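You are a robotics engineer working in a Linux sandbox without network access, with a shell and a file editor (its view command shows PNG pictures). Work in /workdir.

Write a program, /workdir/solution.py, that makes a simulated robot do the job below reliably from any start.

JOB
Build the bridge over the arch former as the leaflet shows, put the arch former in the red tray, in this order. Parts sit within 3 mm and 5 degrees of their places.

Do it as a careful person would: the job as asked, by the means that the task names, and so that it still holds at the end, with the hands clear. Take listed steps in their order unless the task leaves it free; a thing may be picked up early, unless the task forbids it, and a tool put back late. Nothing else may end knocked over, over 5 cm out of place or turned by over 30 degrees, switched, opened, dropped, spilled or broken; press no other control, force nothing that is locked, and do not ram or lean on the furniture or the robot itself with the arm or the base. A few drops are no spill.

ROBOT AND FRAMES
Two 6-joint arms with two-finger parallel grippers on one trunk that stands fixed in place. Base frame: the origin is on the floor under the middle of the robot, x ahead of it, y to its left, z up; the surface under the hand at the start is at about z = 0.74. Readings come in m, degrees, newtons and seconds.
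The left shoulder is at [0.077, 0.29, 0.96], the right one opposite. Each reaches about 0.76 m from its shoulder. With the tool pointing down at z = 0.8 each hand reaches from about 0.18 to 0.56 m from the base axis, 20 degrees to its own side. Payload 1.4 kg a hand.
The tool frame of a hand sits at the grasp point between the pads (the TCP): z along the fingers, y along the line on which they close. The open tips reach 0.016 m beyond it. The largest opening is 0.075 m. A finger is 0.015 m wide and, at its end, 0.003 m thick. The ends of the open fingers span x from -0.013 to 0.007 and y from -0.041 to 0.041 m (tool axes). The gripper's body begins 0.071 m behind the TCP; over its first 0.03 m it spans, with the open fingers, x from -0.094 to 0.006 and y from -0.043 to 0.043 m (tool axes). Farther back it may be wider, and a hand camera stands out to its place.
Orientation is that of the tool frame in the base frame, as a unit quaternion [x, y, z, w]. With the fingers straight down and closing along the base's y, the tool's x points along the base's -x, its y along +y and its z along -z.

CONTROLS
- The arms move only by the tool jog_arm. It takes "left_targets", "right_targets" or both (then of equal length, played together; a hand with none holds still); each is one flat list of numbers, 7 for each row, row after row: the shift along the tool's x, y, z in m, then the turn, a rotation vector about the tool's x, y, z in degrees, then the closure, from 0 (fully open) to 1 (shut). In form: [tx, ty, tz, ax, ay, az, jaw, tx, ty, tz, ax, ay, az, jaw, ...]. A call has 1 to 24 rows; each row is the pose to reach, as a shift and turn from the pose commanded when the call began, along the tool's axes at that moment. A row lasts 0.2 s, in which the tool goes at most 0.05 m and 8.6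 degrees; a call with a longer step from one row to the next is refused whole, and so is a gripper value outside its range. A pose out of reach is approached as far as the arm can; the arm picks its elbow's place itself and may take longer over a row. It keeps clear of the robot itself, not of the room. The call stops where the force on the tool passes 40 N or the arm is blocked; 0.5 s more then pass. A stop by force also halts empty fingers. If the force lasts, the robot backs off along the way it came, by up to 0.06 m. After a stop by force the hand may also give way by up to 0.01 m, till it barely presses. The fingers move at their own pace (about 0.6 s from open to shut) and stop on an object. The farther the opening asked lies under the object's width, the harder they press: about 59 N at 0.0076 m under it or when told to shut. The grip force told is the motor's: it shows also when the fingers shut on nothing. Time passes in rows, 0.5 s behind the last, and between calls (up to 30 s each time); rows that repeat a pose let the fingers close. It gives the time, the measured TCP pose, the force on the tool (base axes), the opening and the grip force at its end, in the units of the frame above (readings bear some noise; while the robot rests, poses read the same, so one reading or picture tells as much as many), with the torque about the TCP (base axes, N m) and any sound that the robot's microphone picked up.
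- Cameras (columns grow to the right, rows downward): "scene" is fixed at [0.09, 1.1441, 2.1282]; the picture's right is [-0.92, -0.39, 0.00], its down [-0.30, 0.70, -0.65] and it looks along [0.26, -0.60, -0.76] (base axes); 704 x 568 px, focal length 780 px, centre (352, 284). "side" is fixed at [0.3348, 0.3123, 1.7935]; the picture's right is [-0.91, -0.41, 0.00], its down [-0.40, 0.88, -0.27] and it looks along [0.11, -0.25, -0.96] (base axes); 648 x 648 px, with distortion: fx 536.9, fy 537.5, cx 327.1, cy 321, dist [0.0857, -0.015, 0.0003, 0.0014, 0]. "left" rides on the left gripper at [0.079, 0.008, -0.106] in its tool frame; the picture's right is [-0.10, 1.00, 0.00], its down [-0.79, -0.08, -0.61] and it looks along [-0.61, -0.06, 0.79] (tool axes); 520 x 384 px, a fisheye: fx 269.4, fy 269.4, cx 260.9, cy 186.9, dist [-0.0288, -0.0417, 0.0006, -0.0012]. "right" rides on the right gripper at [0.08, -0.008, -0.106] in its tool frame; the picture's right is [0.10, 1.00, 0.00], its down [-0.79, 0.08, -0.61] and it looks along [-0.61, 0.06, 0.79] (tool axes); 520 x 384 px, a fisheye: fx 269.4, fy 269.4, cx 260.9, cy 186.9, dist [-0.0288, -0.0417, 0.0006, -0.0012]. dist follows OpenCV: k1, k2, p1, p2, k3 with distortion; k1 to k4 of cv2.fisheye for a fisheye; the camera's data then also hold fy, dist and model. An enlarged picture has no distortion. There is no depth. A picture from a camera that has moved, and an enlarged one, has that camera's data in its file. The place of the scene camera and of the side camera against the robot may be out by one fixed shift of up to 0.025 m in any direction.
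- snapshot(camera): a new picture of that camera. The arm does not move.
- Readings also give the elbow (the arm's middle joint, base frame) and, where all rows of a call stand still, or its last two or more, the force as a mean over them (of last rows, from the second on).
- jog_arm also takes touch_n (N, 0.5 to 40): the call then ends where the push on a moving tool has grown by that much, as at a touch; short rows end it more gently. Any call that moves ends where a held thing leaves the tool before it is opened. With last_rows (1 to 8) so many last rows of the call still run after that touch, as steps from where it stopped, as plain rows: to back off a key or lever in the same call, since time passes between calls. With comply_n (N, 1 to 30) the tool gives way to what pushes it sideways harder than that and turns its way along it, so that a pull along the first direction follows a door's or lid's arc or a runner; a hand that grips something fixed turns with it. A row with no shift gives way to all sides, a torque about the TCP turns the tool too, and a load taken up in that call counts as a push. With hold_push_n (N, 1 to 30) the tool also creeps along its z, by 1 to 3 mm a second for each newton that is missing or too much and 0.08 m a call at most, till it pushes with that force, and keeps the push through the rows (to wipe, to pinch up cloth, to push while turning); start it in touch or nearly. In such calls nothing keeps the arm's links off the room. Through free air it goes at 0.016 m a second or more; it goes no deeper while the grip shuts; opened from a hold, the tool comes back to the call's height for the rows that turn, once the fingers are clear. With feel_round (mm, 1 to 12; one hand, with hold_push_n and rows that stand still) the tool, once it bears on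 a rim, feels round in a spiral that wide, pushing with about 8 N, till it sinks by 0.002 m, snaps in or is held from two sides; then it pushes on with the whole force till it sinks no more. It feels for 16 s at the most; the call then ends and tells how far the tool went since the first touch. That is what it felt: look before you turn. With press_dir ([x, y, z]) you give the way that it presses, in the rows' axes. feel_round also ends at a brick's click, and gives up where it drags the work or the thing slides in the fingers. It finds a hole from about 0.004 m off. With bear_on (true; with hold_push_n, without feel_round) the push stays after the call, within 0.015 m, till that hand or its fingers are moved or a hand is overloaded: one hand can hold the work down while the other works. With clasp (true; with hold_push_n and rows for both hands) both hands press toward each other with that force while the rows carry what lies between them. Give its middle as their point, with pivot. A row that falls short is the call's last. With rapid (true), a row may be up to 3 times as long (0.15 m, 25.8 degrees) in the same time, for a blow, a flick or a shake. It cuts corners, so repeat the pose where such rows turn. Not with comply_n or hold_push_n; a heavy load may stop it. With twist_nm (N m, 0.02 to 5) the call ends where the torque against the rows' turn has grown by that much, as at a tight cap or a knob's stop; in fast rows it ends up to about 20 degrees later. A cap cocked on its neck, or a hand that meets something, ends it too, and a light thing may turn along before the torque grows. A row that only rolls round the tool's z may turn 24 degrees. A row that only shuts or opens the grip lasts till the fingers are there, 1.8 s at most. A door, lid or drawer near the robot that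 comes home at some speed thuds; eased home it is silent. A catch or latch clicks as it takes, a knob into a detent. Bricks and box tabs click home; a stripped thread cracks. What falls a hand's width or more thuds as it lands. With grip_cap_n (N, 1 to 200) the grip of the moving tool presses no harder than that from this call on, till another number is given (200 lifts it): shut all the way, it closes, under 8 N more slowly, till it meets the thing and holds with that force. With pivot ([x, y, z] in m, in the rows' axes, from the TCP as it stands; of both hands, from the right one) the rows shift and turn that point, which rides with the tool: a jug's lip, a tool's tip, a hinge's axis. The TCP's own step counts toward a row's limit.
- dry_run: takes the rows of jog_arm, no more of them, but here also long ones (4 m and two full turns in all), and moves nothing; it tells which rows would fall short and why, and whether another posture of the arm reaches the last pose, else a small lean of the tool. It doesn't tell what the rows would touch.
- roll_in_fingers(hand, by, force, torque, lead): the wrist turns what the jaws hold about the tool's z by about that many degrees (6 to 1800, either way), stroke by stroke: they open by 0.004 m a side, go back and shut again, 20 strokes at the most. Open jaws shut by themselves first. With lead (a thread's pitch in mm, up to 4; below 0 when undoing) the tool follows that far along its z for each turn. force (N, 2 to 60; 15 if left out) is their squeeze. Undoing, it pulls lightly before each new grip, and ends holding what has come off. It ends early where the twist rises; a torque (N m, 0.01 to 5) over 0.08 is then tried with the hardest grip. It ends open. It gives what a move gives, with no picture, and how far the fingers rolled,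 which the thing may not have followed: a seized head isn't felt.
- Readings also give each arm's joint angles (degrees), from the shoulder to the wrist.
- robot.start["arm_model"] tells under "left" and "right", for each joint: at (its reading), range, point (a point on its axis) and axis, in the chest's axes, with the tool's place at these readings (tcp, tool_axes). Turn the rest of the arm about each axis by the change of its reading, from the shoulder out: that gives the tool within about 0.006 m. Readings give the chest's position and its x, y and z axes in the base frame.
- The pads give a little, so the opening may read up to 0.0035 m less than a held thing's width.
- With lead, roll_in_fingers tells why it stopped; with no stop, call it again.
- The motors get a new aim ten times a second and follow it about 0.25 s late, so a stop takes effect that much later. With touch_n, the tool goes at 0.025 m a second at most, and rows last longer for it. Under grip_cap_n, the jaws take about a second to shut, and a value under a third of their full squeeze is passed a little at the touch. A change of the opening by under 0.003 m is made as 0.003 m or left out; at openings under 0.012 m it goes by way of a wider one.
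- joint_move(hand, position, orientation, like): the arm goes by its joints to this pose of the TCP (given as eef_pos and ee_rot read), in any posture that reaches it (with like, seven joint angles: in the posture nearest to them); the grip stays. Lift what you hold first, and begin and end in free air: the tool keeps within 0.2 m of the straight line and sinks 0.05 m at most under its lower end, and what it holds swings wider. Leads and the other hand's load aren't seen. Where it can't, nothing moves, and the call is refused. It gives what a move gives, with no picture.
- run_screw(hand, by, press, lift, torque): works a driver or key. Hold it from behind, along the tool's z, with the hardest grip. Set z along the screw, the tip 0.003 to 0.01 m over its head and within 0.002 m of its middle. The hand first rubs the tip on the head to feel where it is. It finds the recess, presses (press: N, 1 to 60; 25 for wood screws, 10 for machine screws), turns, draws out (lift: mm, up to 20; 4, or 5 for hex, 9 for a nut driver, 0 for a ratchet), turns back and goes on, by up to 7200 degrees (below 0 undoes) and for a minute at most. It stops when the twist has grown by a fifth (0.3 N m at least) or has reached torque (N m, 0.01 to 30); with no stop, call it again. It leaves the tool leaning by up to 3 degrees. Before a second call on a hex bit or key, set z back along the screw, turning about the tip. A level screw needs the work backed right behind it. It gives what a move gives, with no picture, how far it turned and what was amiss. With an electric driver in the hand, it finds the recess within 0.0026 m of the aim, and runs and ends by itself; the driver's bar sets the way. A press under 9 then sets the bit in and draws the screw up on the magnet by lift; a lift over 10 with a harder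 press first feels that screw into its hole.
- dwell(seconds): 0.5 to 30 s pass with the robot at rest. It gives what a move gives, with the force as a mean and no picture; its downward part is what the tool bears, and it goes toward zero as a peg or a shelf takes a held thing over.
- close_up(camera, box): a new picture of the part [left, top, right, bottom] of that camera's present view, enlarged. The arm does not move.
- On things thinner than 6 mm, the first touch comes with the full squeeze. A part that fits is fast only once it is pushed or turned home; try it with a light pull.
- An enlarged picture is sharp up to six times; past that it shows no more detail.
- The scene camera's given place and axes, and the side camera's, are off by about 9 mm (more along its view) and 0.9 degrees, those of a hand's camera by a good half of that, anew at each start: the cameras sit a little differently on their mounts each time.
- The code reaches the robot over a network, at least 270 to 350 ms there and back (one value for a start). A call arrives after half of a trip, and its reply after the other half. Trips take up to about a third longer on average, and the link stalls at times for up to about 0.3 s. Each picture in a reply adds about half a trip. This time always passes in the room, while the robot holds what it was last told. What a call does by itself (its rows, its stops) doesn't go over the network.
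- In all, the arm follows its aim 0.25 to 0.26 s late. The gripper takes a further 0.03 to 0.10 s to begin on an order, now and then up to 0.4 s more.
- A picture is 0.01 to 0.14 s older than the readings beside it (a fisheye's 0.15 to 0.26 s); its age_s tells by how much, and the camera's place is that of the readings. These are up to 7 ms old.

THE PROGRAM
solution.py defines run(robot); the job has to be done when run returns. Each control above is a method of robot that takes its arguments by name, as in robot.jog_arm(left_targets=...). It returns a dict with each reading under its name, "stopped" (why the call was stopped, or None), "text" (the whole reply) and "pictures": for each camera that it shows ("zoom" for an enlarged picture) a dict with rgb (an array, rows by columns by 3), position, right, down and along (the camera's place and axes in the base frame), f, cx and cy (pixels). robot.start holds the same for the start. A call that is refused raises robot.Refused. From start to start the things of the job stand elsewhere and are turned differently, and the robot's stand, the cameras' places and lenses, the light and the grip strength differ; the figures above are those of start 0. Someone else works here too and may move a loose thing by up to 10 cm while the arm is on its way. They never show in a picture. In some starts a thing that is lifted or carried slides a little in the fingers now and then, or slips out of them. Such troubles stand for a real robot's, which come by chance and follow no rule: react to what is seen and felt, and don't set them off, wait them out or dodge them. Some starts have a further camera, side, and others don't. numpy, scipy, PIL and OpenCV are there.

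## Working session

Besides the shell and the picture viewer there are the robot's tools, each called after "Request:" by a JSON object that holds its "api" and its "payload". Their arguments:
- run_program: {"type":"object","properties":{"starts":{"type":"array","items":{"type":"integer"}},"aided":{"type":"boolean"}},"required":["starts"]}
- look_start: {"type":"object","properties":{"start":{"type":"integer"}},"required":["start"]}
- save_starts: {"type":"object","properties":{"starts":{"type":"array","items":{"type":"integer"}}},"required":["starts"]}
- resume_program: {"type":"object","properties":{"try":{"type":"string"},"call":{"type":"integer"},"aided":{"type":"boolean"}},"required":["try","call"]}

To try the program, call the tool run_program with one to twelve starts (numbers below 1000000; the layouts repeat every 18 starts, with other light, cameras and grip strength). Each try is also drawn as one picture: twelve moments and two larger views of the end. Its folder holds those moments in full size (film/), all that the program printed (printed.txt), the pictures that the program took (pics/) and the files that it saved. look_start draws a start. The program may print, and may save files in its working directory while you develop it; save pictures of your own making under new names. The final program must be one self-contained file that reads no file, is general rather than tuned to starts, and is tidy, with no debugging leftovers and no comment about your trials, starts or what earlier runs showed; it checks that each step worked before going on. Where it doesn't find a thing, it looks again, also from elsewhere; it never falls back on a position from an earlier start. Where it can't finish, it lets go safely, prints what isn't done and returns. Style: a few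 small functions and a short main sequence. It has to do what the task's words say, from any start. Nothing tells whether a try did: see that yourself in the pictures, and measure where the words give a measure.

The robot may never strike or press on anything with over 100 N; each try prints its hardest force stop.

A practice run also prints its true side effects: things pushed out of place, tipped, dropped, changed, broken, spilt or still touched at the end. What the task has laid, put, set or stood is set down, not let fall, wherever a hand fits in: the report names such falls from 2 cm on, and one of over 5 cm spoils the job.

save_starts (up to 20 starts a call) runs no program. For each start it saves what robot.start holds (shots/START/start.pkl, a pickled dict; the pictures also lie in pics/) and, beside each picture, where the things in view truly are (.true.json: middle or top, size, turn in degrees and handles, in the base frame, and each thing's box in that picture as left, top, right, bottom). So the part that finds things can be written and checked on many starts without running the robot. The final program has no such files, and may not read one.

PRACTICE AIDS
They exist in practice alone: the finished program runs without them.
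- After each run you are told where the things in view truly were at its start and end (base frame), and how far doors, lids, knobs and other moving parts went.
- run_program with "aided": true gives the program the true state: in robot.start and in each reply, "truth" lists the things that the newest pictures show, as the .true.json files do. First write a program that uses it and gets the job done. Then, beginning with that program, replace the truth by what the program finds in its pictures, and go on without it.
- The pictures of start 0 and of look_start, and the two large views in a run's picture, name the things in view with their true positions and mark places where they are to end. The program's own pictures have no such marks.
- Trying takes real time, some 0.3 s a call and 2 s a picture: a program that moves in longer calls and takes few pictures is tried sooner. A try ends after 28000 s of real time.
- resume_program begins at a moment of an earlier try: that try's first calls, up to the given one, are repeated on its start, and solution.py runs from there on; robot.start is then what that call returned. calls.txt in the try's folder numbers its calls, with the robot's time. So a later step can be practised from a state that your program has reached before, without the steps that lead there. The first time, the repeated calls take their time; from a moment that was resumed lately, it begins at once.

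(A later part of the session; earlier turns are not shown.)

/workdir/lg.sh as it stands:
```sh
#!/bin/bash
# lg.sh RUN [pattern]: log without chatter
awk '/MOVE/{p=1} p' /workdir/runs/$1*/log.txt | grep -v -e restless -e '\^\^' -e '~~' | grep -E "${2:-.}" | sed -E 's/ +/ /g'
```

Request:
{"api": "run_program", "payload": {"starts": [278,281,283,284,285,288,290,293,294,295], "aided": true}}

```text
start 278: the program ran to its end; ended at 1324 s after 581 calls; force stops 0; side effects: none; picture: runs/042_start278/film.png
truly, at the start (base frame, m): abutment block middle [0.444, -0.207, 0.764], turned 97.0 degrees; abutment block middle [0.366, -0.333, 0.764], turned 21.0 degrees; arch stone middle [0.478, 0.22, 0.753], turned -176.0 degrees; arch stone middle [0.419, 0.465, 0.753], turned 176.0 degrees; arch stone middle [0.366, 0.269, 0.753], turned -92.0 degrees; arch stone middle [0.543, 0.372, 0.753], turned -40.0 degrees; arch stone middle [0.364, 0.195, 0.753], turned 178.0 degrees; arch stone middle [0.578, 0.18, 0.753], turned 129.0 degrees; keystone middle [0.675, 0.043, 0.753], turned 36.0 degrees; bridge pier middle [0.45, -0.389, 0.772], turned -79.0 degrees; bridge pier middle [0.364, -0.466, 0.772], turned -116.0 degrees; road deck middle [0.375, -0.059, 0.749], turned -89.0 degrees; model lamp post middle [0.364, -0.231, 0.77], turned -93.0 degrees; arch former middle [0.564, -0.153, 0.786], turned -152.0 degrees; red tray top [0.59, -0.385, 0.744], turned -90.0 degrees; red tray middle [0.59, -0.385, 0.752], turned -90.0 degrees
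truly, at the end (base frame, m): abutment block middle [0.58, -0.15, 0.774], turned -90.0 degrees; abutment block middle [0.58, 0.05, 0.774], turned 90.0 degrees; arch stone middle [0.579, -0.101, 0.813], turned 90.0 degrees; arch stone middle [0.579, 0.001, 0.813], turned 90.0 degrees; arch stone middle [0.581, -0.12, 0.795], turned 90.0 degrees; arch stone middle [0.579, -0.076, 0.825], turned -90.0 degrees; arch stone middle [0.58, 0.021, 0.795], turned -90.0 degrees; arch stone middle [0.58, -0.023, 0.825], turned 90.0 degrees; keystone middle [0.58, -0.05, 0.83], turned -90.0 degrees; bridge pier middle [0.58, 0.068, 0.822], turned -90.0 degrees; bridge pier middle [0.58, -0.168, 0.822], turned -90.0 degrees; road deck middle [0.58, -0.051, 0.854], turned -90.0 degrees; model lamp post middle [0.579, -0.05, 0.884], turned 46.0 degrees; arch former middle [0.579, -0.394, 0.774], turned -60.0 degrees; red tray top [0.59, -0.385, 0.744], turned -90.0 degrees; red tray middle [0.59, -0.385, 0.752], turned -90.0 degrees
The bridge stands and the former lies in the tray.

start 281: the program ran to its end; ended at 1500 s after 662 calls; force stops 0; side effects: none; picture: runs/042_start281/film.png
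truly, at the start (base frame, m): abutment block middle [0.373, -0.353, 0.764], turned 7.0 degrees; abutment block middle [0.447, -0.255, 0.764], turned 81.0 degrees; arch stone middle [0.492, 0.264, 0.753], turned 73.0 degrees; arch stone middle [0.454, 0.091, 0.753], turned 166.0 degrees; arch stone middle [0.686, 0.212, 0.753], turned 18.0 degrees; arch stone middle [0.396, 0.342, 0.753], turned 172.0 degrees; arch stone middle [0.551, 0.394, 0.753], turned 90.0 degrees; arch stone middle [0.532, 0.198, 0.753], turned -46.0 degrees; keystone middle [0.44, -0.095, 0.753], turned -37.0 degrees; bridge pier middle [0.321, -0.155, 0.772], turned -175.0 degrees; bridge pier middle [0.348, -0.276, 0.772], turned -17.0 degrees; road deck middle [0.375, -0.05, 0.749], turned -90.0 degrees; model lamp post middle [0.346, -0.453, 0.77], turned -32.0 degrees; arch former middle [0.589, 0.024, 0.786], turned -15.0 degrees; red tray top [0.59, -0.385, 0.744], turned -90.0 degrees; red tray middle [0.59, -0.385, 0.752], turned -90.0 degrees
truly, at the end (base frame, m): abutment block middle [0.58, 0.05, 0.774], turned 90.0 degrees; abutment block middle [0.58, -0.15, 0.774], turned -90.0 degrees; arch stone middle [0.581, -0.1, 0.813], turned -90.0 degrees; arch stone middle [0.581, -0.12, 0.794], turned 90.0 degrees; arch stone middle [0.58, -0.023, 0.826], turned -90.0 degrees; arch stone middle [0.58, 0.02, 0.795], turned -90.0 degrees; arch stone middle [0.58, -0.076, 0.825], turned -90.0 degrees; arch stone middle [0.579, 0.001, 0.814], turned -90.0 degrees; keystone middle [0.579, -0.05, 0.831], turned 90.0 degrees; bridge pier middle [0.579, 0.067, 0.822], turned -90.0 degrees; bridge pier middle [0.58, -0.167, 0.822], turned -90.0 degrees; road deck middle [0.579,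 -0.049, 0.854], turned -90.0 degrees; model lamp post middle [0.579, -0.048, 0.884], turned -167.0 degrees; arch former middle [0.577, -0.378, 0.774], turned -120.0 degrees; red tray top [0.59, -0.385, 0.744], turned -90.0 degrees; red tray middle [0.59, -0.385, 0.752], turned -90.0 degrees
Setback: the stone is not where it was seen.
The bridge stands and the former lies in the tray.

start 283: the program ran to its end; ended at 1446 s after 637 calls; force stops 0; side effects: none; picture: runs/042_start283/film.png
truly, at the start (base frame, m): abutment block middle [0.359, -0.332, 0.764], turned 64.0 degrees; abutment block middle [0.483, -0.525, 0.764], turned 16.0 degrees; arch stone middle [0.607, 0.283, 0.753], turned 128.0 degrees; arch stone middle [0.361, 0.217, 0.753], turned 73.0 degrees; arch stone middle [0.622, 0.172, 0.753], turned 87.0 degrees; arch stone middle [0.667, 0.113, 0.753], turned -31.0 degrees; arch stone middle [0.396, 0.108, 0.753], turned 128.0 degrees; arch stone middle [0.515, 0.275, 0.753], turned 172.0 degrees; keystone middle [0.379, 0.3, 0.753], turned 129.0 degrees; bridge pier middle [0.447, -0.349, 0.772], turned -170.0 degrees; bridge pier middle [0.585, -0.242, 0.772], turned 103.0 degrees; road deck middle [0.347, -0.082, 0.749], turned -90.0 degrees; model lamp post middle [0.475, -0.286, 0.77], turned -130.0 degrees; arch former middle [0.418, -0.138, 0.785], turned -112.0 degrees; red tray top [0.59, -0.385, 0.744], turned -90.0 degrees; red tray middle [0.59, -0.385, 0.752], turned -90.0 degrees
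truly, at the end (base frame, m): abutment block middle [0.58, 0.05, 0.774], turned 90.0 degrees; abutment block middle [0.58, -0.15, 0.774], turned -90.0 degrees; arch stone middle [0.581, 0.001, 0.814], turned 90.0 degrees; arch stone middle [0.58, 0.021, 0.795], turned 90.0 degrees; arch stone middle [0.58, -0.023, 0.826], turned 89.0 degrees; arch stone middle [0.58, -0.076, 0.825], turned -90.0 degrees; arch stone middle [0.58, -0.12, 0.795], turned -90.0 degrees; arch stone middle [0.58, -0.1, 0.813], turned 90.0 degrees; keystone middle [0.581, -0.049, 0.83], turned 90.0 degrees; bridge pier middle [0.58, -0.167, 0.822], turned -89.0 degrees; bridge pier middle [0.581, 0.068, 0.822], turned 90.0 degrees; road deck middle [0.579, -0.049, 0.854], turned -90.0 degrees; model lamp post middle [0.579, -0.05, 0.884], turned 170.0 degrees; arch former middle [0.577, -0.394, 0.774], turned -60.0 degrees; red tray top [0.59, -0.385, 0.744], turned -90.0 degrees; red tray middle [0.59, -0.385, 0.752], turned -90.0 degrees
The bridge stands and the former lies in the tray.

start 284: the program ran to its end; ended at 1420 s after 610 calls; force stops 0; side effects: none; picture: runs/042_start284/film.png
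truly, at the start (base frame, m): abutment block middle [0.431, -0.379, 0.764], turned -124.0 degrees; abutment block middle [0.362, -0.516, 0.764], turned -103.0 degrees; arch stone middle [0.534, 0.256, 0.753], turned -106.0 degrees; arch stone middle [0.443, 0.279, 0.753], turned 6.0 degrees; arch stone middle [0.479, 0.147, 0.753], turned -147.0 degrees; arch stone middle [0.467, 0.399, 0.753], turned 161.0 degrees; arch stone middle [0.607, 0.139, 0.753], turned 17.0 degrees; arch stone middle [0.625, 0.22, 0.753], turned -64.0 degrees; keystone middle [0.329, 0.155, 0.753], turned -106.0 degrees; bridge pier middle [0.461, -0.252, 0.772], turned 154.0 degrees; bridge pier middle [0.366, -0.298, 0.772], turned 63.0 degrees; road deck middle [0.365, -0.099, 0.749], turned -94.0 degrees; model lamp post middle [0.532, -0.222, 0.77], turned 126.0 degrees; arch former middle [0.517, 0.025, 0.786], turned -178.0 degrees; red tray top [0.59, -0.385, 0.744], turned -90.0 degrees; red tray middle [0.59, -0.385, 0.752], turned -90.0 degrees
truly, at the end (base frame, m): abutment block middle [0.58, -0.15, 0.774], turned -90.0 degrees; abutment block middle [0.58, 0.05, 0.774], turned 90.0 degrees; arch stone middle [0.58, 0.021, 0.795], turned 90.0 degrees; arch stone middle [0.58, -0.1, 0.813], turned -90.0 degrees; arch stone middle [0.579, -0.12, 0.794], turned 90.0 degrees; arch stone middle [0.581, 0.001, 0.814], turned 90.0 degrees; arch stone middle [0.58, -0.023, 0.826], turned 89.0 degrees; arch stone middle [0.581, -0.076, 0.825], turned -90.0 degrees; keystone middle [0.58, -0.05, 0.83], turned -90.0 degrees; bridge pier middle [0.58, -0.167, 0.822], turned 90.0 degrees; bridge pier middle [0.58, 0.068, 0.822], turned 90.0 degrees; road deck middle [0.579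, -0.049, 0.854], turned -90.0 degrees; model lamp post middle [0.579, -0.049, 0.884], turned 66.0 degrees; arch former middle [0.578, -0.378, 0.774], turned -120.0 degrees; red tray top [0.59, -0.385, 0.744], turned -90.0 degrees; red tray middle [0.59, -0.385, 0.752], turned -90.0 degrees
Setback: the abutment is not where it was seen.
The bridge stands and the former lies in the tray.

start 285: the program ran to its end; ended at 1799 s after 799 calls; force stops 0; side effects: none; picture: runs/042_start285/film.png
truly, at the start (base frame, m): abutment block middle [0.392, -0.176, 0.764], turned 125.0 degrees; abutment block middle [0.403, -0.367, 0.764], turned -129.0 degrees; arch stone middle [0.428, 0.367, 0.753], turned 20.0 degrees; arch stone middle [0.454, 0.159, 0.753], turned -74.0 degrees; arch stone middle [0.54, 0.509, 0.753], turned -61.0 degrees; arch stone middle [0.691, 0.355, 0.753], turned 139.0 degrees; arch stone middle [0.511, 0.304, 0.753], turned 18.0 degrees; arch stone middle [0.459, 0.476, 0.753], turned -126.0 degrees; keystone middle [0.363, 0.261, 0.753], turned -123.0 degrees; bridge pier middle [0.337, -0.281, 0.772], turned 61.0 degrees; bridge pier middle [0.466, -0.179, 0.772], turned -1.0 degrees; road deck middle [0.351, 0.05, 0.749], turned 102.0 degrees; model lamp post middle [0.321, -0.341, 0.77], turned -32.0 degrees; arch former middle [0.538, -0.021, 0.786], turned 129.0 degrees; red tray top [0.59, -0.285, 0.744], turned -90.0 degrees; red tray middle [0.59, -0.285, 0.752], turned -90.0 degrees
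truly, at the end (base frame, m): abutment block middle [0.58, 0.15, 0.774], turned 90.0 degrees; abutment block middle [0.58, -0.05, 0.774], turned -90.0 degrees; arch stone middle [0.579, -0.021, 0.795], turned 90.0 degrees; arch stone middle [0.576, 0.077, 0.826], turned -90.0 degrees; arch stone middle [0.58, 0.101, 0.813], turned -90.0 degrees; arch stone middle [0.579, 0.023, 0.825], turned 90.0 degrees; arch stone middle [0.581, 0.121, 0.795], turned 90.0 degrees; arch stone middle [0.579, -0.001, 0.813], turned -90.0 degrees; keystone middle [0.577, 0.05, 0.83], turned 90.0 degrees; bridge pier middle [0.58, -0.067, 0.822], turned 90.0 degrees; bridge pier middle [0.58, 0.167, 0.822], turned 90.0 degrees; road deck middle [0.58, 0.05, 0.854], turned 90.0 degrees; model lamp post middle [0.58, 0.05, 0.884], turned -81.0 degrees; arch former middle [0.578, -0.277, 0.774], turned -120.0 degrees; red tray top [0.59, -0.285, 0.744], turned -90.0 degrees; red tray middle [0.59, -0.285, 0.752], turned -90.0 degrees
Setback: the right arm did not get there: stopped in row 9 (right hand): the held thing left the tool; the commanded pose is now the measured one.
Setback: the stone is not where it was seen.
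The bridge stands and the former lies in the tray.

start 288: the program ran to its end; ended at 1331 s after 592 calls; force stops 0; side effects: none; picture: runs/042_start288/film.png
truly, at the start (base frame, m): abutment block middle [0.388, -0.18, 0.764], turned 25.0 degrees; abutment block middle [0.43, -0.383, 0.764], turned -35.0 degrees; arch stone middle [0.386, 0.244, 0.753], turned -57.0 degrees; arch stone middle [0.429, 0.312, 0.753], turned -131.0 degrees; arch stone middle [0.332, 0.369, 0.753], turned -120.0 degrees; arch stone middle [0.371, 0.506, 0.753], turned -178.0 degrees; arch stone middle [0.618, 0.242, 0.753], turned 16.0 degrees; arch stone middle [0.525, 0.444, 0.753], turned 131.0 degrees; keystone middle [0.531, 0.32, 0.753], turned -64.0 degrees; bridge pier middle [0.597, -0.127, 0.772], turned 142.0 degrees; bridge pier middle [0.437, -0.256, 0.772], turned -99.0 degrees; road deck middle [0.377, 0.026, 0.749], turned 96.0 degrees; model lamp post middle [0.518, -0.144, 0.77], turned -129.0 degrees; arch former middle [0.525, 0.012, 0.786], turned 170.0 degrees; red tray top [0.59, -0.285, 0.744], turned -90.0 degrees; red tray middle [0.59, -0.285, 0.752], turned -90.0 degrees
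truly, at the end (base frame, m): abutment block middle [0.58, 0.15, 0.774], turned 90.0 degrees; abutment block middle [0.58, -0.05, 0.774], turned -90.0 degrees; arch stone middle [0.58, -0.02, 0.795], turned 90.0 degrees; arch stone middle [0.579, 0.024, 0.825], turned 90.0 degrees; arch stone middle [0.578, 0.101, 0.813], turned -90.0 degrees; arch stone middle [0.578, 0.122, 0.795], turned -90.0 degrees; arch stone middle [0.579, 0.077, 0.825], turned -90.0 degrees; arch stone middle [0.579, -0.001, 0.813], turned 90.0 degrees; keystone middle [0.578, 0.05, 0.83], turned -90.0 degrees; bridge pier middle [0.58, 0.168, 0.822], turned 91.0 degrees; bridge pier middle [0.581, -0.067, 0.822], turned -90.0 degrees; road deck middle [0.581, 0.049, 0.854], turned 90.0 degrees; model lamp post middle [0.58, 0.049, 0.884], turned -157.0 degrees; arch former middle [0.575, -0.279, 0.774], turned -120.0 degrees; red tray top [0.59, -0.285, 0.744], turned -90.0 degrees; red tray middle [0.59, -0.285, 0.752], turned -90.0 degrees
The bridge stands and the former lies in the tray.

start 290: the program ran to its end; ended at 1313 s after 544 calls; force stops 0; side effects: none; picture: runs/042_start290/film.png
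truly, at the start (base frame, m): abutment block middle [0.3, -0.305, 0.764], turned 152.0 degrees; abutment block middle [0.355, -0.404, 0.764], turned 169.0 degrees; arch stone middle [0.279, 0.135, 0.753], turned 176.0 degrees; arch stone middle [0.629, -0.141, 0.753], turned 4.0 degrees; arch stone middle [0.319, 0.048, 0.753], turned -82.0 degrees; arch stone middle [0.329, 0.216, 0.753], turned 72.0 degrees; arch stone middle [0.608, 0.065, 0.753], turned 80.0 degrees; arch stone middle [0.41, 0.072, 0.753], turned 2.0 degrees; keystone middle [0.485, 0.08, 0.753], turned 4.0 degrees; bridge pier middle [0.276, -0.523, 0.772], turned 144.0 degrees; bridge pier middle [0.373, -0.556, 0.772], turned 94.0 degrees; road deck middle [0.376, -0.218, 0.749], turned -76.0 degrees; model lamp post middle [0.302, -0.637, 0.77], turned -170.0 degrees; arch former middle [0.428, -0.116, 0.786], turned -113.0 degrees; red tray top [0.54, -0.535, 0.744], turned -90.0 degrees; red tray middle [0.54, -0.535, 0.752], turned -90.0 degrees
truly, at the end (base frame, m): abutment block middle [0.53, -0.3, 0.774], turned -90.0 degrees; abutment block middle [0.53, -0.1, 0.774], turned 90.0 degrees; arch stone middle [0.53, -0.129, 0.795], turned 90.0 degrees; arch stone middle [0.53, -0.149, 0.814], turned 90.0 degrees; arch stone middle [0.53, -0.25, 0.813], turned 90.0 degrees; arch stone middle [0.53, -0.226, 0.825], turned -90.0 degrees; arch stone middle [0.531, -0.173, 0.826], turned -90.0 degrees; arch stone middle [0.53, -0.27, 0.794], turned -90.0 degrees; keystone middle [0.531, -0.2, 0.831], turned 90.0 degrees; bridge pier middle [0.53, -0.317, 0.822], turned 90.0 degrees; bridge pier middle [0.53, -0.082, 0.822], turned 90.0 degrees; road deck middle [0.529, -0.199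, 0.854], turned -90.0 degrees; model lamp post middle [0.53, -0.199, 0.884], turned 140.0 degrees; arch former middle [0.526, -0.527, 0.774], turned -120.0 degrees; red tray top [0.54, -0.535, 0.744], turned -90.0 degrees; red tray middle [0.54, -0.535, 0.752], turned -90.0 degrees
The bridge stands and the former lies in the tray.

start 293: the program ran to its end; ended at 1414 s after 608 calls; force stops 0; side effects: none; picture: runs/042_start293/film.png
truly, at the start (base frame, m): abutment block middle [0.422, -0.468, 0.764], turned 63.0 degrees; abutment block middle [0.471, -0.243, 0.764], turned 75.0 degrees; arch stone middle [0.533, 0.367, 0.753], turned -164.0 degrees; arch stone middle [0.4, 0.419, 0.753], turned -8.0 degrees; arch stone middle [0.616, 0.326, 0.753], turned 81.0 degrees; arch stone middle [0.472, 0.179, 0.753], turned 16.0 degrees; arch stone middle [0.462, 0.016, 0.753], turned -3.0 degrees; arch stone middle [0.492, 0.253, 0.753], turned -128.0 degrees; keystone middle [0.632, 0.261, 0.753], turned 64.0 degrees; bridge pier middle [0.494, -0.165, 0.772], turned -155.0 degrees; bridge pier middle [0.452, -0.382, 0.772], turned -173.0 degrees; road deck middle [0.394, -0.009, 0.749], turned -86.0 degrees; model lamp post middle [0.456, -0.089, 0.77], turned 35.0 degrees; arch former middle [0.675, -0.164, 0.784], turned -168.0 degrees; red tray top [0.64, -0.335, 0.744], turned -90.0 degrees
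truly, at the end (base frame, m): abutment block middle [0.63, 0.1, 0.774], turned 90.0 degrees; abutment block middle [0.63, -0.1, 0.774], turned -90.0 degrees; arch stone middle [0.631, -0.051, 0.813], turned 90.0 degrees; arch stone middle [0.631, -0.027, 0.826], turned -90.0 degrees; arch stone middle [0.631, 0.027, 0.826], turned 90.0 degrees; arch stone middle [0.63, 0.051, 0.813], turned -90.0 degrees; arch stone middle [0.631, -0.071, 0.795], turned -90.0 degrees; arch stone middle [0.63, 0.07, 0.795], turned -90.0 degrees; keystone middle [0.631, 0.0, 0.83], turned 90.0 degrees; bridge pier middle [0.63, 0.117, 0.822], turned -90.0 degrees; bridge pier middle [0.631, -0.117, 0.822], turned -90.0 degrees; road deck middle [0.629, -0.001, 0.854], turned -90.0 degrees; model lamp post middle [0.63, -0.001, 0.884], turned 13.0 degrees; arch former middle [0.628, -0.34, 0.774], turned -59.0 degrees; red tray top [0.64, -0.335, 0.744], turned -90.0 degrees
The bridge stands and the former lies in the tray.

start 294: the program ran to its end; ended at 1977 s after 865 calls; force stops 0; side effects: none; picture: runs/042_start294/film.png
truly, at the start (base frame, m): abutment block middle [0.37, -0.19, 0.764], turned 85.0 degrees; abutment block middle [0.471, -0.2, 0.764], turned 140.0 degrees; arch stone middle [0.421, 0.291, 0.753], turned 106.0 degrees; arch stone middle [0.521, 0.45, 0.753], turned 93.0 degrees; arch stone middle [0.39, 0.219, 0.753], turned -32.0 degrees; arch stone middle [0.445, 0.526, 0.753], turned 87.0 degrees; arch stone middle [0.446, 0.382, 0.753], turned 6.0 degrees; arch stone middle [0.641, 0.311, 0.753], turned -11.0 degrees; keystone middle [0.572, 0.279, 0.753], turned -105.0 degrees; bridge pier middle [0.485, -0.097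, 0.772], turned 22.0 degrees; bridge pier middle [0.699, -0.036, 0.772], turned 95.0 degrees; road deck middle [0.472, 0.09, 0.749], turned -85.0 degrees; model lamp post middle [0.43, -0.345, 0.77], turned 14.0 degrees; arch former middle [0.616, 0.145, 0.786], turned -13.0 degrees; red tray top [0.64, -0.285, 0.744], turned -90.0 degrees; red tray middle [0.64, -0.285, 0.752], turned -90.0 degrees
truly, at the end (base frame, m): abutment block middle [0.63, 0.15, 0.774], turned 90.0 degrees; abutment block middle [0.63, -0.05, 0.774], turned -90.0 degrees; arch stone middle [0.629, 0.121, 0.795], turned -90.0 degrees; arch stone middle [0.63, -0.021, 0.795], turned -90.0 degrees; arch stone middle [0.629, 0.024, 0.825], turned 90.0 degrees; arch stone middle [0.629, 0.101, 0.814], turned 90.0 degrees; arch stone middle [0.63, -0.001, 0.813], turned -90.0 degrees; arch stone middle [0.631, 0.077, 0.825], turned -90.0 degrees; keystone middle [0.63, 0.05, 0.829], turned 90.0 degrees; bridge pier middle [0.631, 0.167, 0.822], turned 90.0 degrees; bridge pier middle [0.629, -0.068, 0.822], turned 90.0 degrees; road deck middle [0.63, 0.05, 0.854], turned -91.0 degrees; model lamp post middle [0.63, 0.05, 0.884], turned 110.0 degrees; arch former middle [0.629, -0.283, 0.774], turned -120.0 degrees; red tray top [0.64, -0.285, 0.744], turned -90.0 degrees
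Setback: the deck is not where it was seen.
The bridge stands and the former lies in the tray.

start 295: the program ran to its end; ended at 1443 s after 640 calls; force stops 0; side effects: none; picture: runs/042_start295/film.png
truly, at the start (base frame, m): abutment block middle [0.419, -0.24, 0.764], turned -28.0 degrees; abutment block middle [0.442, -0.428, 0.764], turned -101.0 degrees; arch stone middle [0.472, 0.078, 0.753], turned -134.0 degrees; arch stone middle [0.56, 0.332, 0.753], turned 8.0 degrees; arch stone middle [0.476, 0.281, 0.753], turned -178.0 degrees; arch stone middle [0.398, 0.254, 0.753], turned -20.0 degrees; arch stone middle [0.395, 0.506, 0.753], turned 45.0 degrees; arch stone middle [0.501, 0.5, 0.753], turned -61.0 degrees; keystone middle [0.486, 0.354, 0.753], turned 121.0 degrees; bridge pier middle [0.476, -0.057, 0.772], turned 58.0 degrees; bridge pier middle [0.366, -0.32, 0.772], turned -164.0 degrees; road deck middle [0.396, 0.059, 0.749], turned -88.0 degrees; model lamp post middle [0.357, -0.132, 0.77], turned 30.0 degrees; arch former middle [0.689, -0.116, 0.784], turned 88.0 degrees; red tray top [0.599, -0.341, 0.744], turned 10.0 degrees; red tray middle [0.599, -0.341, 0.752], turned 10.0 degrees
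truly, at the end (base frame, m): abutment block middle [0.63, -0.05, 0.774], turned -90.0 degrees; abutment block middle [0.63, 0.15, 0.774], turned 90.0 degrees; arch stone middle [0.63, -0.02, 0.795], turned 90.0 degrees; arch stone middle [0.632, 0.121, 0.795], turned 90.0 degrees; arch stone middle [0.632, 0.101, 0.814], turned -90.0 degrees; arch stone middle [0.632, 0.077, 0.826], turned -90.0 degrees; arch stone middle [0.63, -0.001, 0.813], turned 90.0 degrees; arch stone middle [0.629, 0.023, 0.825], turned -90.0 degrees; keystone middle [0.632, 0.05, 0.83], turned 90.0 degrees; bridge pier middle [0.631, 0.167, 0.822], turned 90.0 degrees; bridge pier middle [0.629, -0.067, 0.822], turned -89.0 degrees; road deck middle [0.628, 0.05, 0.859], turned -89.0 degrees; model lamp post middle [0.629, 0.048, 0.889], turned 77.0 degrees; arch former middle [0.593, -0.333, 0.774], turned -140.0 degrees; red tray top [0.599, -0.341, 0.744], turned 10.0 degrees; red tray middle [0.599, -0.341, 0.752], turned 10.0 degrees
Setback: the abutment has left its place.
The bridge stands and the former lies in the tray.
```

```bash
cd /workdir && ./lg.sh 042_start295 'MOVE|TROUBLE|STEP|PUSH|REPICK|FUSED|LOST|END' | cut -c1-150; n=$(grep -n "MOVE.*deck" runs/042_start295/log.txt | tail -1 | cut -d: -f1); tail -n +$n runs/042_start295/log.txt | grep -v -e restless -e LAG | sed -E 's/ +/ /g; s/ y-?9[01] t[0-9]+\)/)/g' | cut -c1-260 | head -70
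```

```text
[64] MOVE right former w40 twist -6 from [ 651.58 -124.51] to [ 520.8 -174.34 740. ] last=False tilt 0 lean d42 real 249 cpu 26 sim 136
[67] MOVE right former w40 twist -18 from [ 654.54 -124.19] to [ 540.8 -182.34 740. ] last=False tilt 0 lean d42 real 270 cpu 27 sim 157
[81] MOVE right former w22 twist 0 from [ 540.8 -182.34] to [628.8 33.66 756. ] last=True tilt 0 lean d42 real 320 cpu 29 sim 192
[102] MOVE right abutment w44 twist 0 from [ 439.59 -446.71] to [ 444.8 -182.34 740. ] last=False tilt 0 lean d0 real 399 cpu 33 sim 236
[115] MOVE left abutment w44 twist 0 from [ 444.8 -182.34] to [628.53 133.16 753.44] last=True tilt 9 lean d37 real 462 cpu 38 sim 278
[144] MOVE right abutment w44 twist 0 from [ 417.47 -255.17] to [628.23 -65.84 754.95] last=True tilt 13 lean u27 real 558 cpu 43 sim 340
[167] MOVE right stone w44 twist 0 from [467.74 61.61] to [628.32 -25.56 791. ] last=True tilt 12 lean u38 real 645 cpu 49 sim 398
[178] TROUBLE the abutment has left its place
[211] MOVE right stone w44 twist 0 from [ 442.65 -156.62] to [628.68 -25.56 788.73] last=True tilt 6 lean d66 real 804 cpu 67 sim 520
[214] MOVE right stone w44 twist 0 from [ 437.3 -139.38] to [627.47 -25.56 793.95] last=True tilt 20 lean u23 real 821 cpu 68 sim 536
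[236] MOVE left stone w44 twist 0 from [558.14 318.29] to [628.46 92.88 790.25] last=True tilt 10 lean u37 real 888 cpu 72 sim 583
[260] MOVE left stone w44 twist 0 from [393.71 495.79] to [476.8 33.66 740. ] last=False tilt 0 lean d0 real 959 cpu 77 sim 636
[272] MOVE right stone w44 twist 0 from [476.8 33.66] to [628.46 -9.37 806.44] last=True tilt 10 lean d61 real 1006 cpu 79 sim 671
[292] MOVE left stone w44 twist 0 from [473.97 265.63] to [628.32 76.68 807.19] last=True tilt 12 lean u27 real 1076 cpu 83 sim 717
[320] MOVE left stone w44 twist 0 from [500.2 487.83] to [627.95 11.04 819.08] last=True tilt 16 lean u29 real 1170 cpu 87 sim 777
[346] MOVE left stone w44 twist 0 from [396.61 239.38] to [628.15 56.28 818.34] last=True tilt 14 lean d38 real 1249 cpu 92 sim 828
[368] MOVE left keystone w44 twist 0 from [484.91 343.11] to [627.72 33.66 823.4 ] last=True tilt 18 lean d35 real 1316 cpu 96 sim 875
[401] FUSED keys9 [ 0.95 0.2 1.43 -0.18 -5.37 0.2 ] 3
[401] PUSH keys9 [ 0.95 0.2 1.43 -0.18 -5.37 0.2 ] [-0. -0. -1.] left 40 0 0 4.0
[420] FUSED ston8 [ 1.38 0.28 -0.29 0.11 0.11 0.28] 3
[423] STEP 2
[423] MOVE left pier w26 twist 0 from [477.49 -76.55] to [628.8 151.06 789.4 ] last=True tilt 0 lean d30 real 1518 cpu 109 sim 990
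[441] MOVE right pier w26 twist 0 from [ 370.21 -341.35] to [628.8 -83.74 789.4 ] last=True tilt 0 lean d36 real 1584 cpu 114 sim 1038
[463] MOVE left deck w50 twist 0 from [394.51 44.35] to [628.15 33.66 850.12] last=True tilt 14 lean u33 real 1659 cpu 118 sim 1089
[488] MOVE left lamp w14 twist 0 from [ 358.76 -153.04] to [628.8 33.66 853.5 ] last=True tilt 0 lean d42 real 1767 cpu 123 sim 1140
[527] FUSED keys9 [ 2.27 0.02 -1.23 -0.12 2.16 -0.06] 3
[537] FUSED pier10 [ 1.54 -0.5 -1.52 -0.98 -0.21 -1. ] 3
[545] STEP 3
[551] MOVE left former w22 twist 0 from [624.65 31.87] to [560.8 33.66 756. ] last=True tilt 0 lean d36 [-71.02 0. 22.77] real 1967 cpu 143 sim 1274
[587] STEP 4
[604] FUSED keys9 [ 1.31 0.65 0.72 -0.18 -0.39 -0.04] 3
[616] STEP 5
[616] MOVE right former w22 twist 0 from [561.23 34.88] to [ 615.44 -376.88 743.63] last=True tilt 0 lean d30 real 2194 cpu 165 sim 1387
[639] END [] real 2264 cpu 170
[463] MOVE left deck w50 twist 0 from [394.51 44.35] to [628.15 33.66 850.12] last=True tilt 14 lean u33 real 1659 cpu 118 sim 1089
[467] #224 lying deck 0.74 490 [-0.1 -2.86 -1.95 0.23 0.14 -0.13]
[469] #225 lying deck 0.72 436 [ 0.25 -0.84 -0.07 0.01 0.2 -0.02]
[475] #226 bridge plate 0.68 252 [ 0.23 0.6 -1.3 0.16 -0.09 -0.03]
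[475] #227 held deck 0.66 395 [ 0.51 0.14 0.52 -0.06 0. 0.13]
[475] goal [ -0.65 0. 5.32 -21.94 -0. 178.66] 7.2487630918777475
[477] #228 held deck 0.65 395 [-0. 0.04 -0.02 0.01 0. -0.01]
[477] hover miss [ 0.5 0.37 0.13 0.29 -0.26 0.13]
[478] settle [0.59 0.96 0.5 ]
[479] settle [ 0.19 -0.34 -0.7 ]
[480] lag [-0.23 -1.5 4.13 -0. -0.24 -0.05]
[482] #229 held deck 0.65 396 [ 0.03 0.04 -0.28 0.52 -0. 0.12]
[482] end miss [-0.6 -2.08 3.42 0.45 -0.31 -0.01] 2.7
[486] #230 bridge plate 0.65 429 [-0.41 -2.82 -0.41 0.15 -0.06 -0.3 ]
[486] #231 built deck 0.76 649 [-0.41 -0.09 3.15 1.56 -1.18 0.74]
[486] SITS deck12 [-0.5 -0.2 3.15 1.57 -1.17 0.74] 0.76 649
[487] #232 built keystone 0.68 65 [-1.77 -0.03 -0.04 0.01 0.03 -0.21]
[487] SITS keys9 [-0.32 -0.04 -0.04 0.01 0.03 -0.21] 0.68 65
[488] #233 built stone 0.71 73 [-0.52 0.48 -0.03 -0.07 0.07 -0.2 ]
[488] SITS ston7 [-0.48 0.49 -0.03 -0.07 0.07 -0.2 ] 0.71 73
[488] #234 built stone 0.00 4 [0. 0. 0. 0. 0. 0.]
[488] TRUTH f0(-3,1.0,-0.3) a1(0,0.5,0.2) a2(0,-0.5,0.2) s3(0,-0.1,0.8) s4(2,0.1,0.8) s5(0,-0.2,0.7) s6(2,0.2,0.7) s7(-1,-0.3,0.4) s8(2,0.3,0.4) k9(2,0.0,0.2) p10(1,-0.4,0.4) p11(-1,0.4,0.4 y-89 t0) d12(-1,0.0,4.9 y-89 t2)
[488] MOVE left lamp w14 twist 0 from [ 358.76 -153.04] to [628.8 33.66 853.5 ] last=True tilt 0 lean d42 real 1767 cpu 123 sim 1140
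[492] #235 lying lamp 0.75 216 [-4.61 -0.18 2.17 0.47 0.22 1.18]
[494] #236 lying lamp 0.71 252 [-0.41 0.73 0.23 0.08 0.01 1.67]
[500] #237 bridge plate 0.73 1166 [-2.27 2.9 5.72 1.69 0.49 0.61]
[500] #238 held lamp 0.71 119 [-0.09 0.64 -1.86 -0.03 -0.14 0.02]
[500] goal [ 0. 0. 0. 0. 0. 67.5] 19.040285296967227
[502] #239 bridge plate 0.71 1296 [-3.31 2.18 3.44 1.44 0.44 0.47]
[502] #240 held lamp 0.63 112 [-0.04 0.22 -0.15 0.33 0.03 0.02]
[502] hover miss [ 1.87 -0.13 -0.76 0.4 -0.01 -0.12]
[503] settle [-0.06 0.28 -2.14]
[504] settle [-0.06 -0.02 -1.64]
[505] lag [ 0.53 -0.55 1.23 0.14 -0.1 -0.08]
[506] #241 bridge plate 0.68 1397 [-1.92 2.13 1.57 0.97 0.19 0.3 ]
[506] #242 held lamp 0.68 112 [ 0.11 -0.02 -0.02 0.07 0.07 0.02]
[506] end miss [ 0.71 -1.72 1.53 0.44 0.11 0.12] -0.4
[509] #243 bridge plate 0.71 1070 [-0.15 -0.21 0.18 0.61 0.2 0.37]
[509] #244 built lamp 0.80 130 [-0.31 -1.1 0.17 0.48 -0.17 -0. ]
[509] SITS lamp13 [-0.35 -1.17 0.18 0.48 -0.17 0. ] 0.8 130
[510] #245 built keystone 0.78 15 [-0.3 -0.08 -0.01 -0.03 0.03 0.02]
[510] TRUTH f0(-3,1.0,-0.3) a1(0,0.5,0.2) a2(0,-0.5,0.2) s3(0,-0.1,0.8) s4(2,0.1,0.8) s5(0,-0.2,0.7) s6(2,0.2,0.7) s7(-1,-0.3,0.4) s8(2,0.3,0.4) k9(2,0.0,0.2) p10(1,-0.4,0.4) p11(-1,0.4,0.4 y-89 t0) d12(-2,0.0,4.9 y-89 t2) l13(-1,-2.0,5.0 y77 t2)
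[512] #246 bridge plate 0.65 777 [ 1.09 -1.97 -4.56 -0.64 0.01 0.11]
[512] #247 built former 0.66 175 [ 0.29 -0.05 -0.24 0.04 -0.17 -0.06]
[512] SITS form0 [-2.19 0.72 -0.24 0.04 -0.17 -0.55] 0.66 175
[513] #248 built abutment 0.75 129 [-0.75 -0.07 0.49 0.41 1.06 -0.11]
[513] SITS abut1 [-0.39 -0.22 0.49 0.41 1.06 -0.1 ] 0.75 129
[514] #249 built keystone 0.65 72 [ 2.29 0.3 0.28 -0.1 0.12 -0.07]
[514] SITS keys9 [ 2. 0.31 0.28 -0.1 0.12 -0.07] 0.65 72
[515] #250 built stone 0.82 168 [ 0.44 0.66 0.09 0.37 -0.25 0.31]
[515] SITS ston4 [ 1.55 0.61 0.16 0.37 -0.25 0.3 ] 0.82 168
[516] #251 built stone 0.82 115 [-0.1 0.4 -0.06 -0.09 0.36 -0.34]
[516] SITS ston8 [ 1.38 0.42 -0.07 -0.09 0.36 -0.33] 0.82 115
[517] #252 built stone 0.74 140 [ 0.34 0.57 0.03 0.21 -0.09 0.3 ]
[517] SITS ston6 [ 1.52 0.54 0.06 0.21 -0.09 0.3 ] 0.74 140
[517] TRUTH f0(-3,1.0,-0.3) a1(0,0.5,0.2) a2(0,-0.5,0.2) s3(0,-0.1,0.8) s4(2,0.1,0.8) s5(0,-0.2,0.7) s6(2,0.2,0.7) s7(-1,-0.3,0.4) s8(2,0.3,0.4) k9(2,0.0,0.2) p10(1,-0.4,0.4) p11(-1,0.4,0.4 y-89 t0) d12(-2,0.0,4.9 y-89 t2) l13(-1,-2.0,5.0 y77 t2)
[519] #253 bridge plate 0.59 776 [-0.69 -0.93 -2.38 -0.47 -0.25 0.3 ]
[520] #254 built keystone 0.64 87 [-2.45 0.31 0.41 -0.08 2.28 0.02]
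[520] SITS keys9 [ 0.07 0.34 0.41 -0.07 2.28 0.03] 0.64 87
[520] TRUTH f0(-3,1.0,-0.3) a1(0,0.5,0.2) a2(0,-0.5,0.2) s3(0,-0.1,0.8) s4(2,0.1,0.8) s5(0,-0.2,0.7) s6(2,0.2,0.7) s7(-1,-0.3,0.4) s8(2,0.3,0.4) k9(2,0.0,0.2) p10(1,-0.4,0.4) p11(-1,0.4,0.4 y-89 t0) d12(-2,0.0,4.9 y-89 t2) l13(-1,-2.0,5.0 y77 t2)
[522] #255 bridge plate 0.61 799 [-0.34 -0.72 -0.29 -0.36 -0.33 0.29]
[523] #256 built keystone 0.88 136 [-2.43 0.02 -1.65 -0.27 4.23 -0.41]
[523] SITS keys9 [ 0.51 0.09 -1.67 -0.26 4.23 -0.39] 0.88 136
[523] TRUTH f0(-3,1.0,-0.3) a1(0,0.5,0.2) a2(0,-0.5,0.2) s3(0,-0.1,0.8) s4(2,0.1,0.8) s5(0,-0.2,0.7) s6(2,0.2,0.7) s7(-1,-0.3,0.4) s8(2,0.3,0.4) k9(2,0.0,0.2) p10(1,-0.4,0.4) p11(-1,0.4,0.4 y-89 t0) d12(-2,0.0,4.9 y-89 t2) l13(-1,-2.0,5.0 y77 t2)
[526] #257 bridge plate 0.64 581 [ 1.19 2.42 -1.07 -0.18 0.15 0.23]
[527] #258 built keystone 0.88 50 [ 0.41 -0.03 0.05 -0.04 -0.02 0.18]
[527] SITS keys9 [ 2.4 -0.03 0.05 -0.04 -0.02 0.18] 0.88 50
[527] TRUTH f0(-3,1.0,-0.3) a1(0,0.5,0.2) a2(0,-0.5,0.2) s3(0,-0.1,0.8) s4(2,0.1,0.8) s5(0,-0.2,0.7) s6(2,0.2,0.7) s7(-1,-0.3,0.4) s8(2,0.3,0.4) k9(2,0.0,0.2) p10(1,-0.4,0.4) p11(-1,0.4,0.4 y-89 t0) d12(-2,0.0,4.9 y-89 t2) l13(-1,-2.0,5.0 y77 t2)
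[527] FUSED keys9 [ 2.27 0.02 -1.23 -0.12 2.16 -0.06] 3
[529] #259 bridge plate 0.60 1273 [ 0.22 -0.19 2.7 0.91 0.06 -0.26]
```

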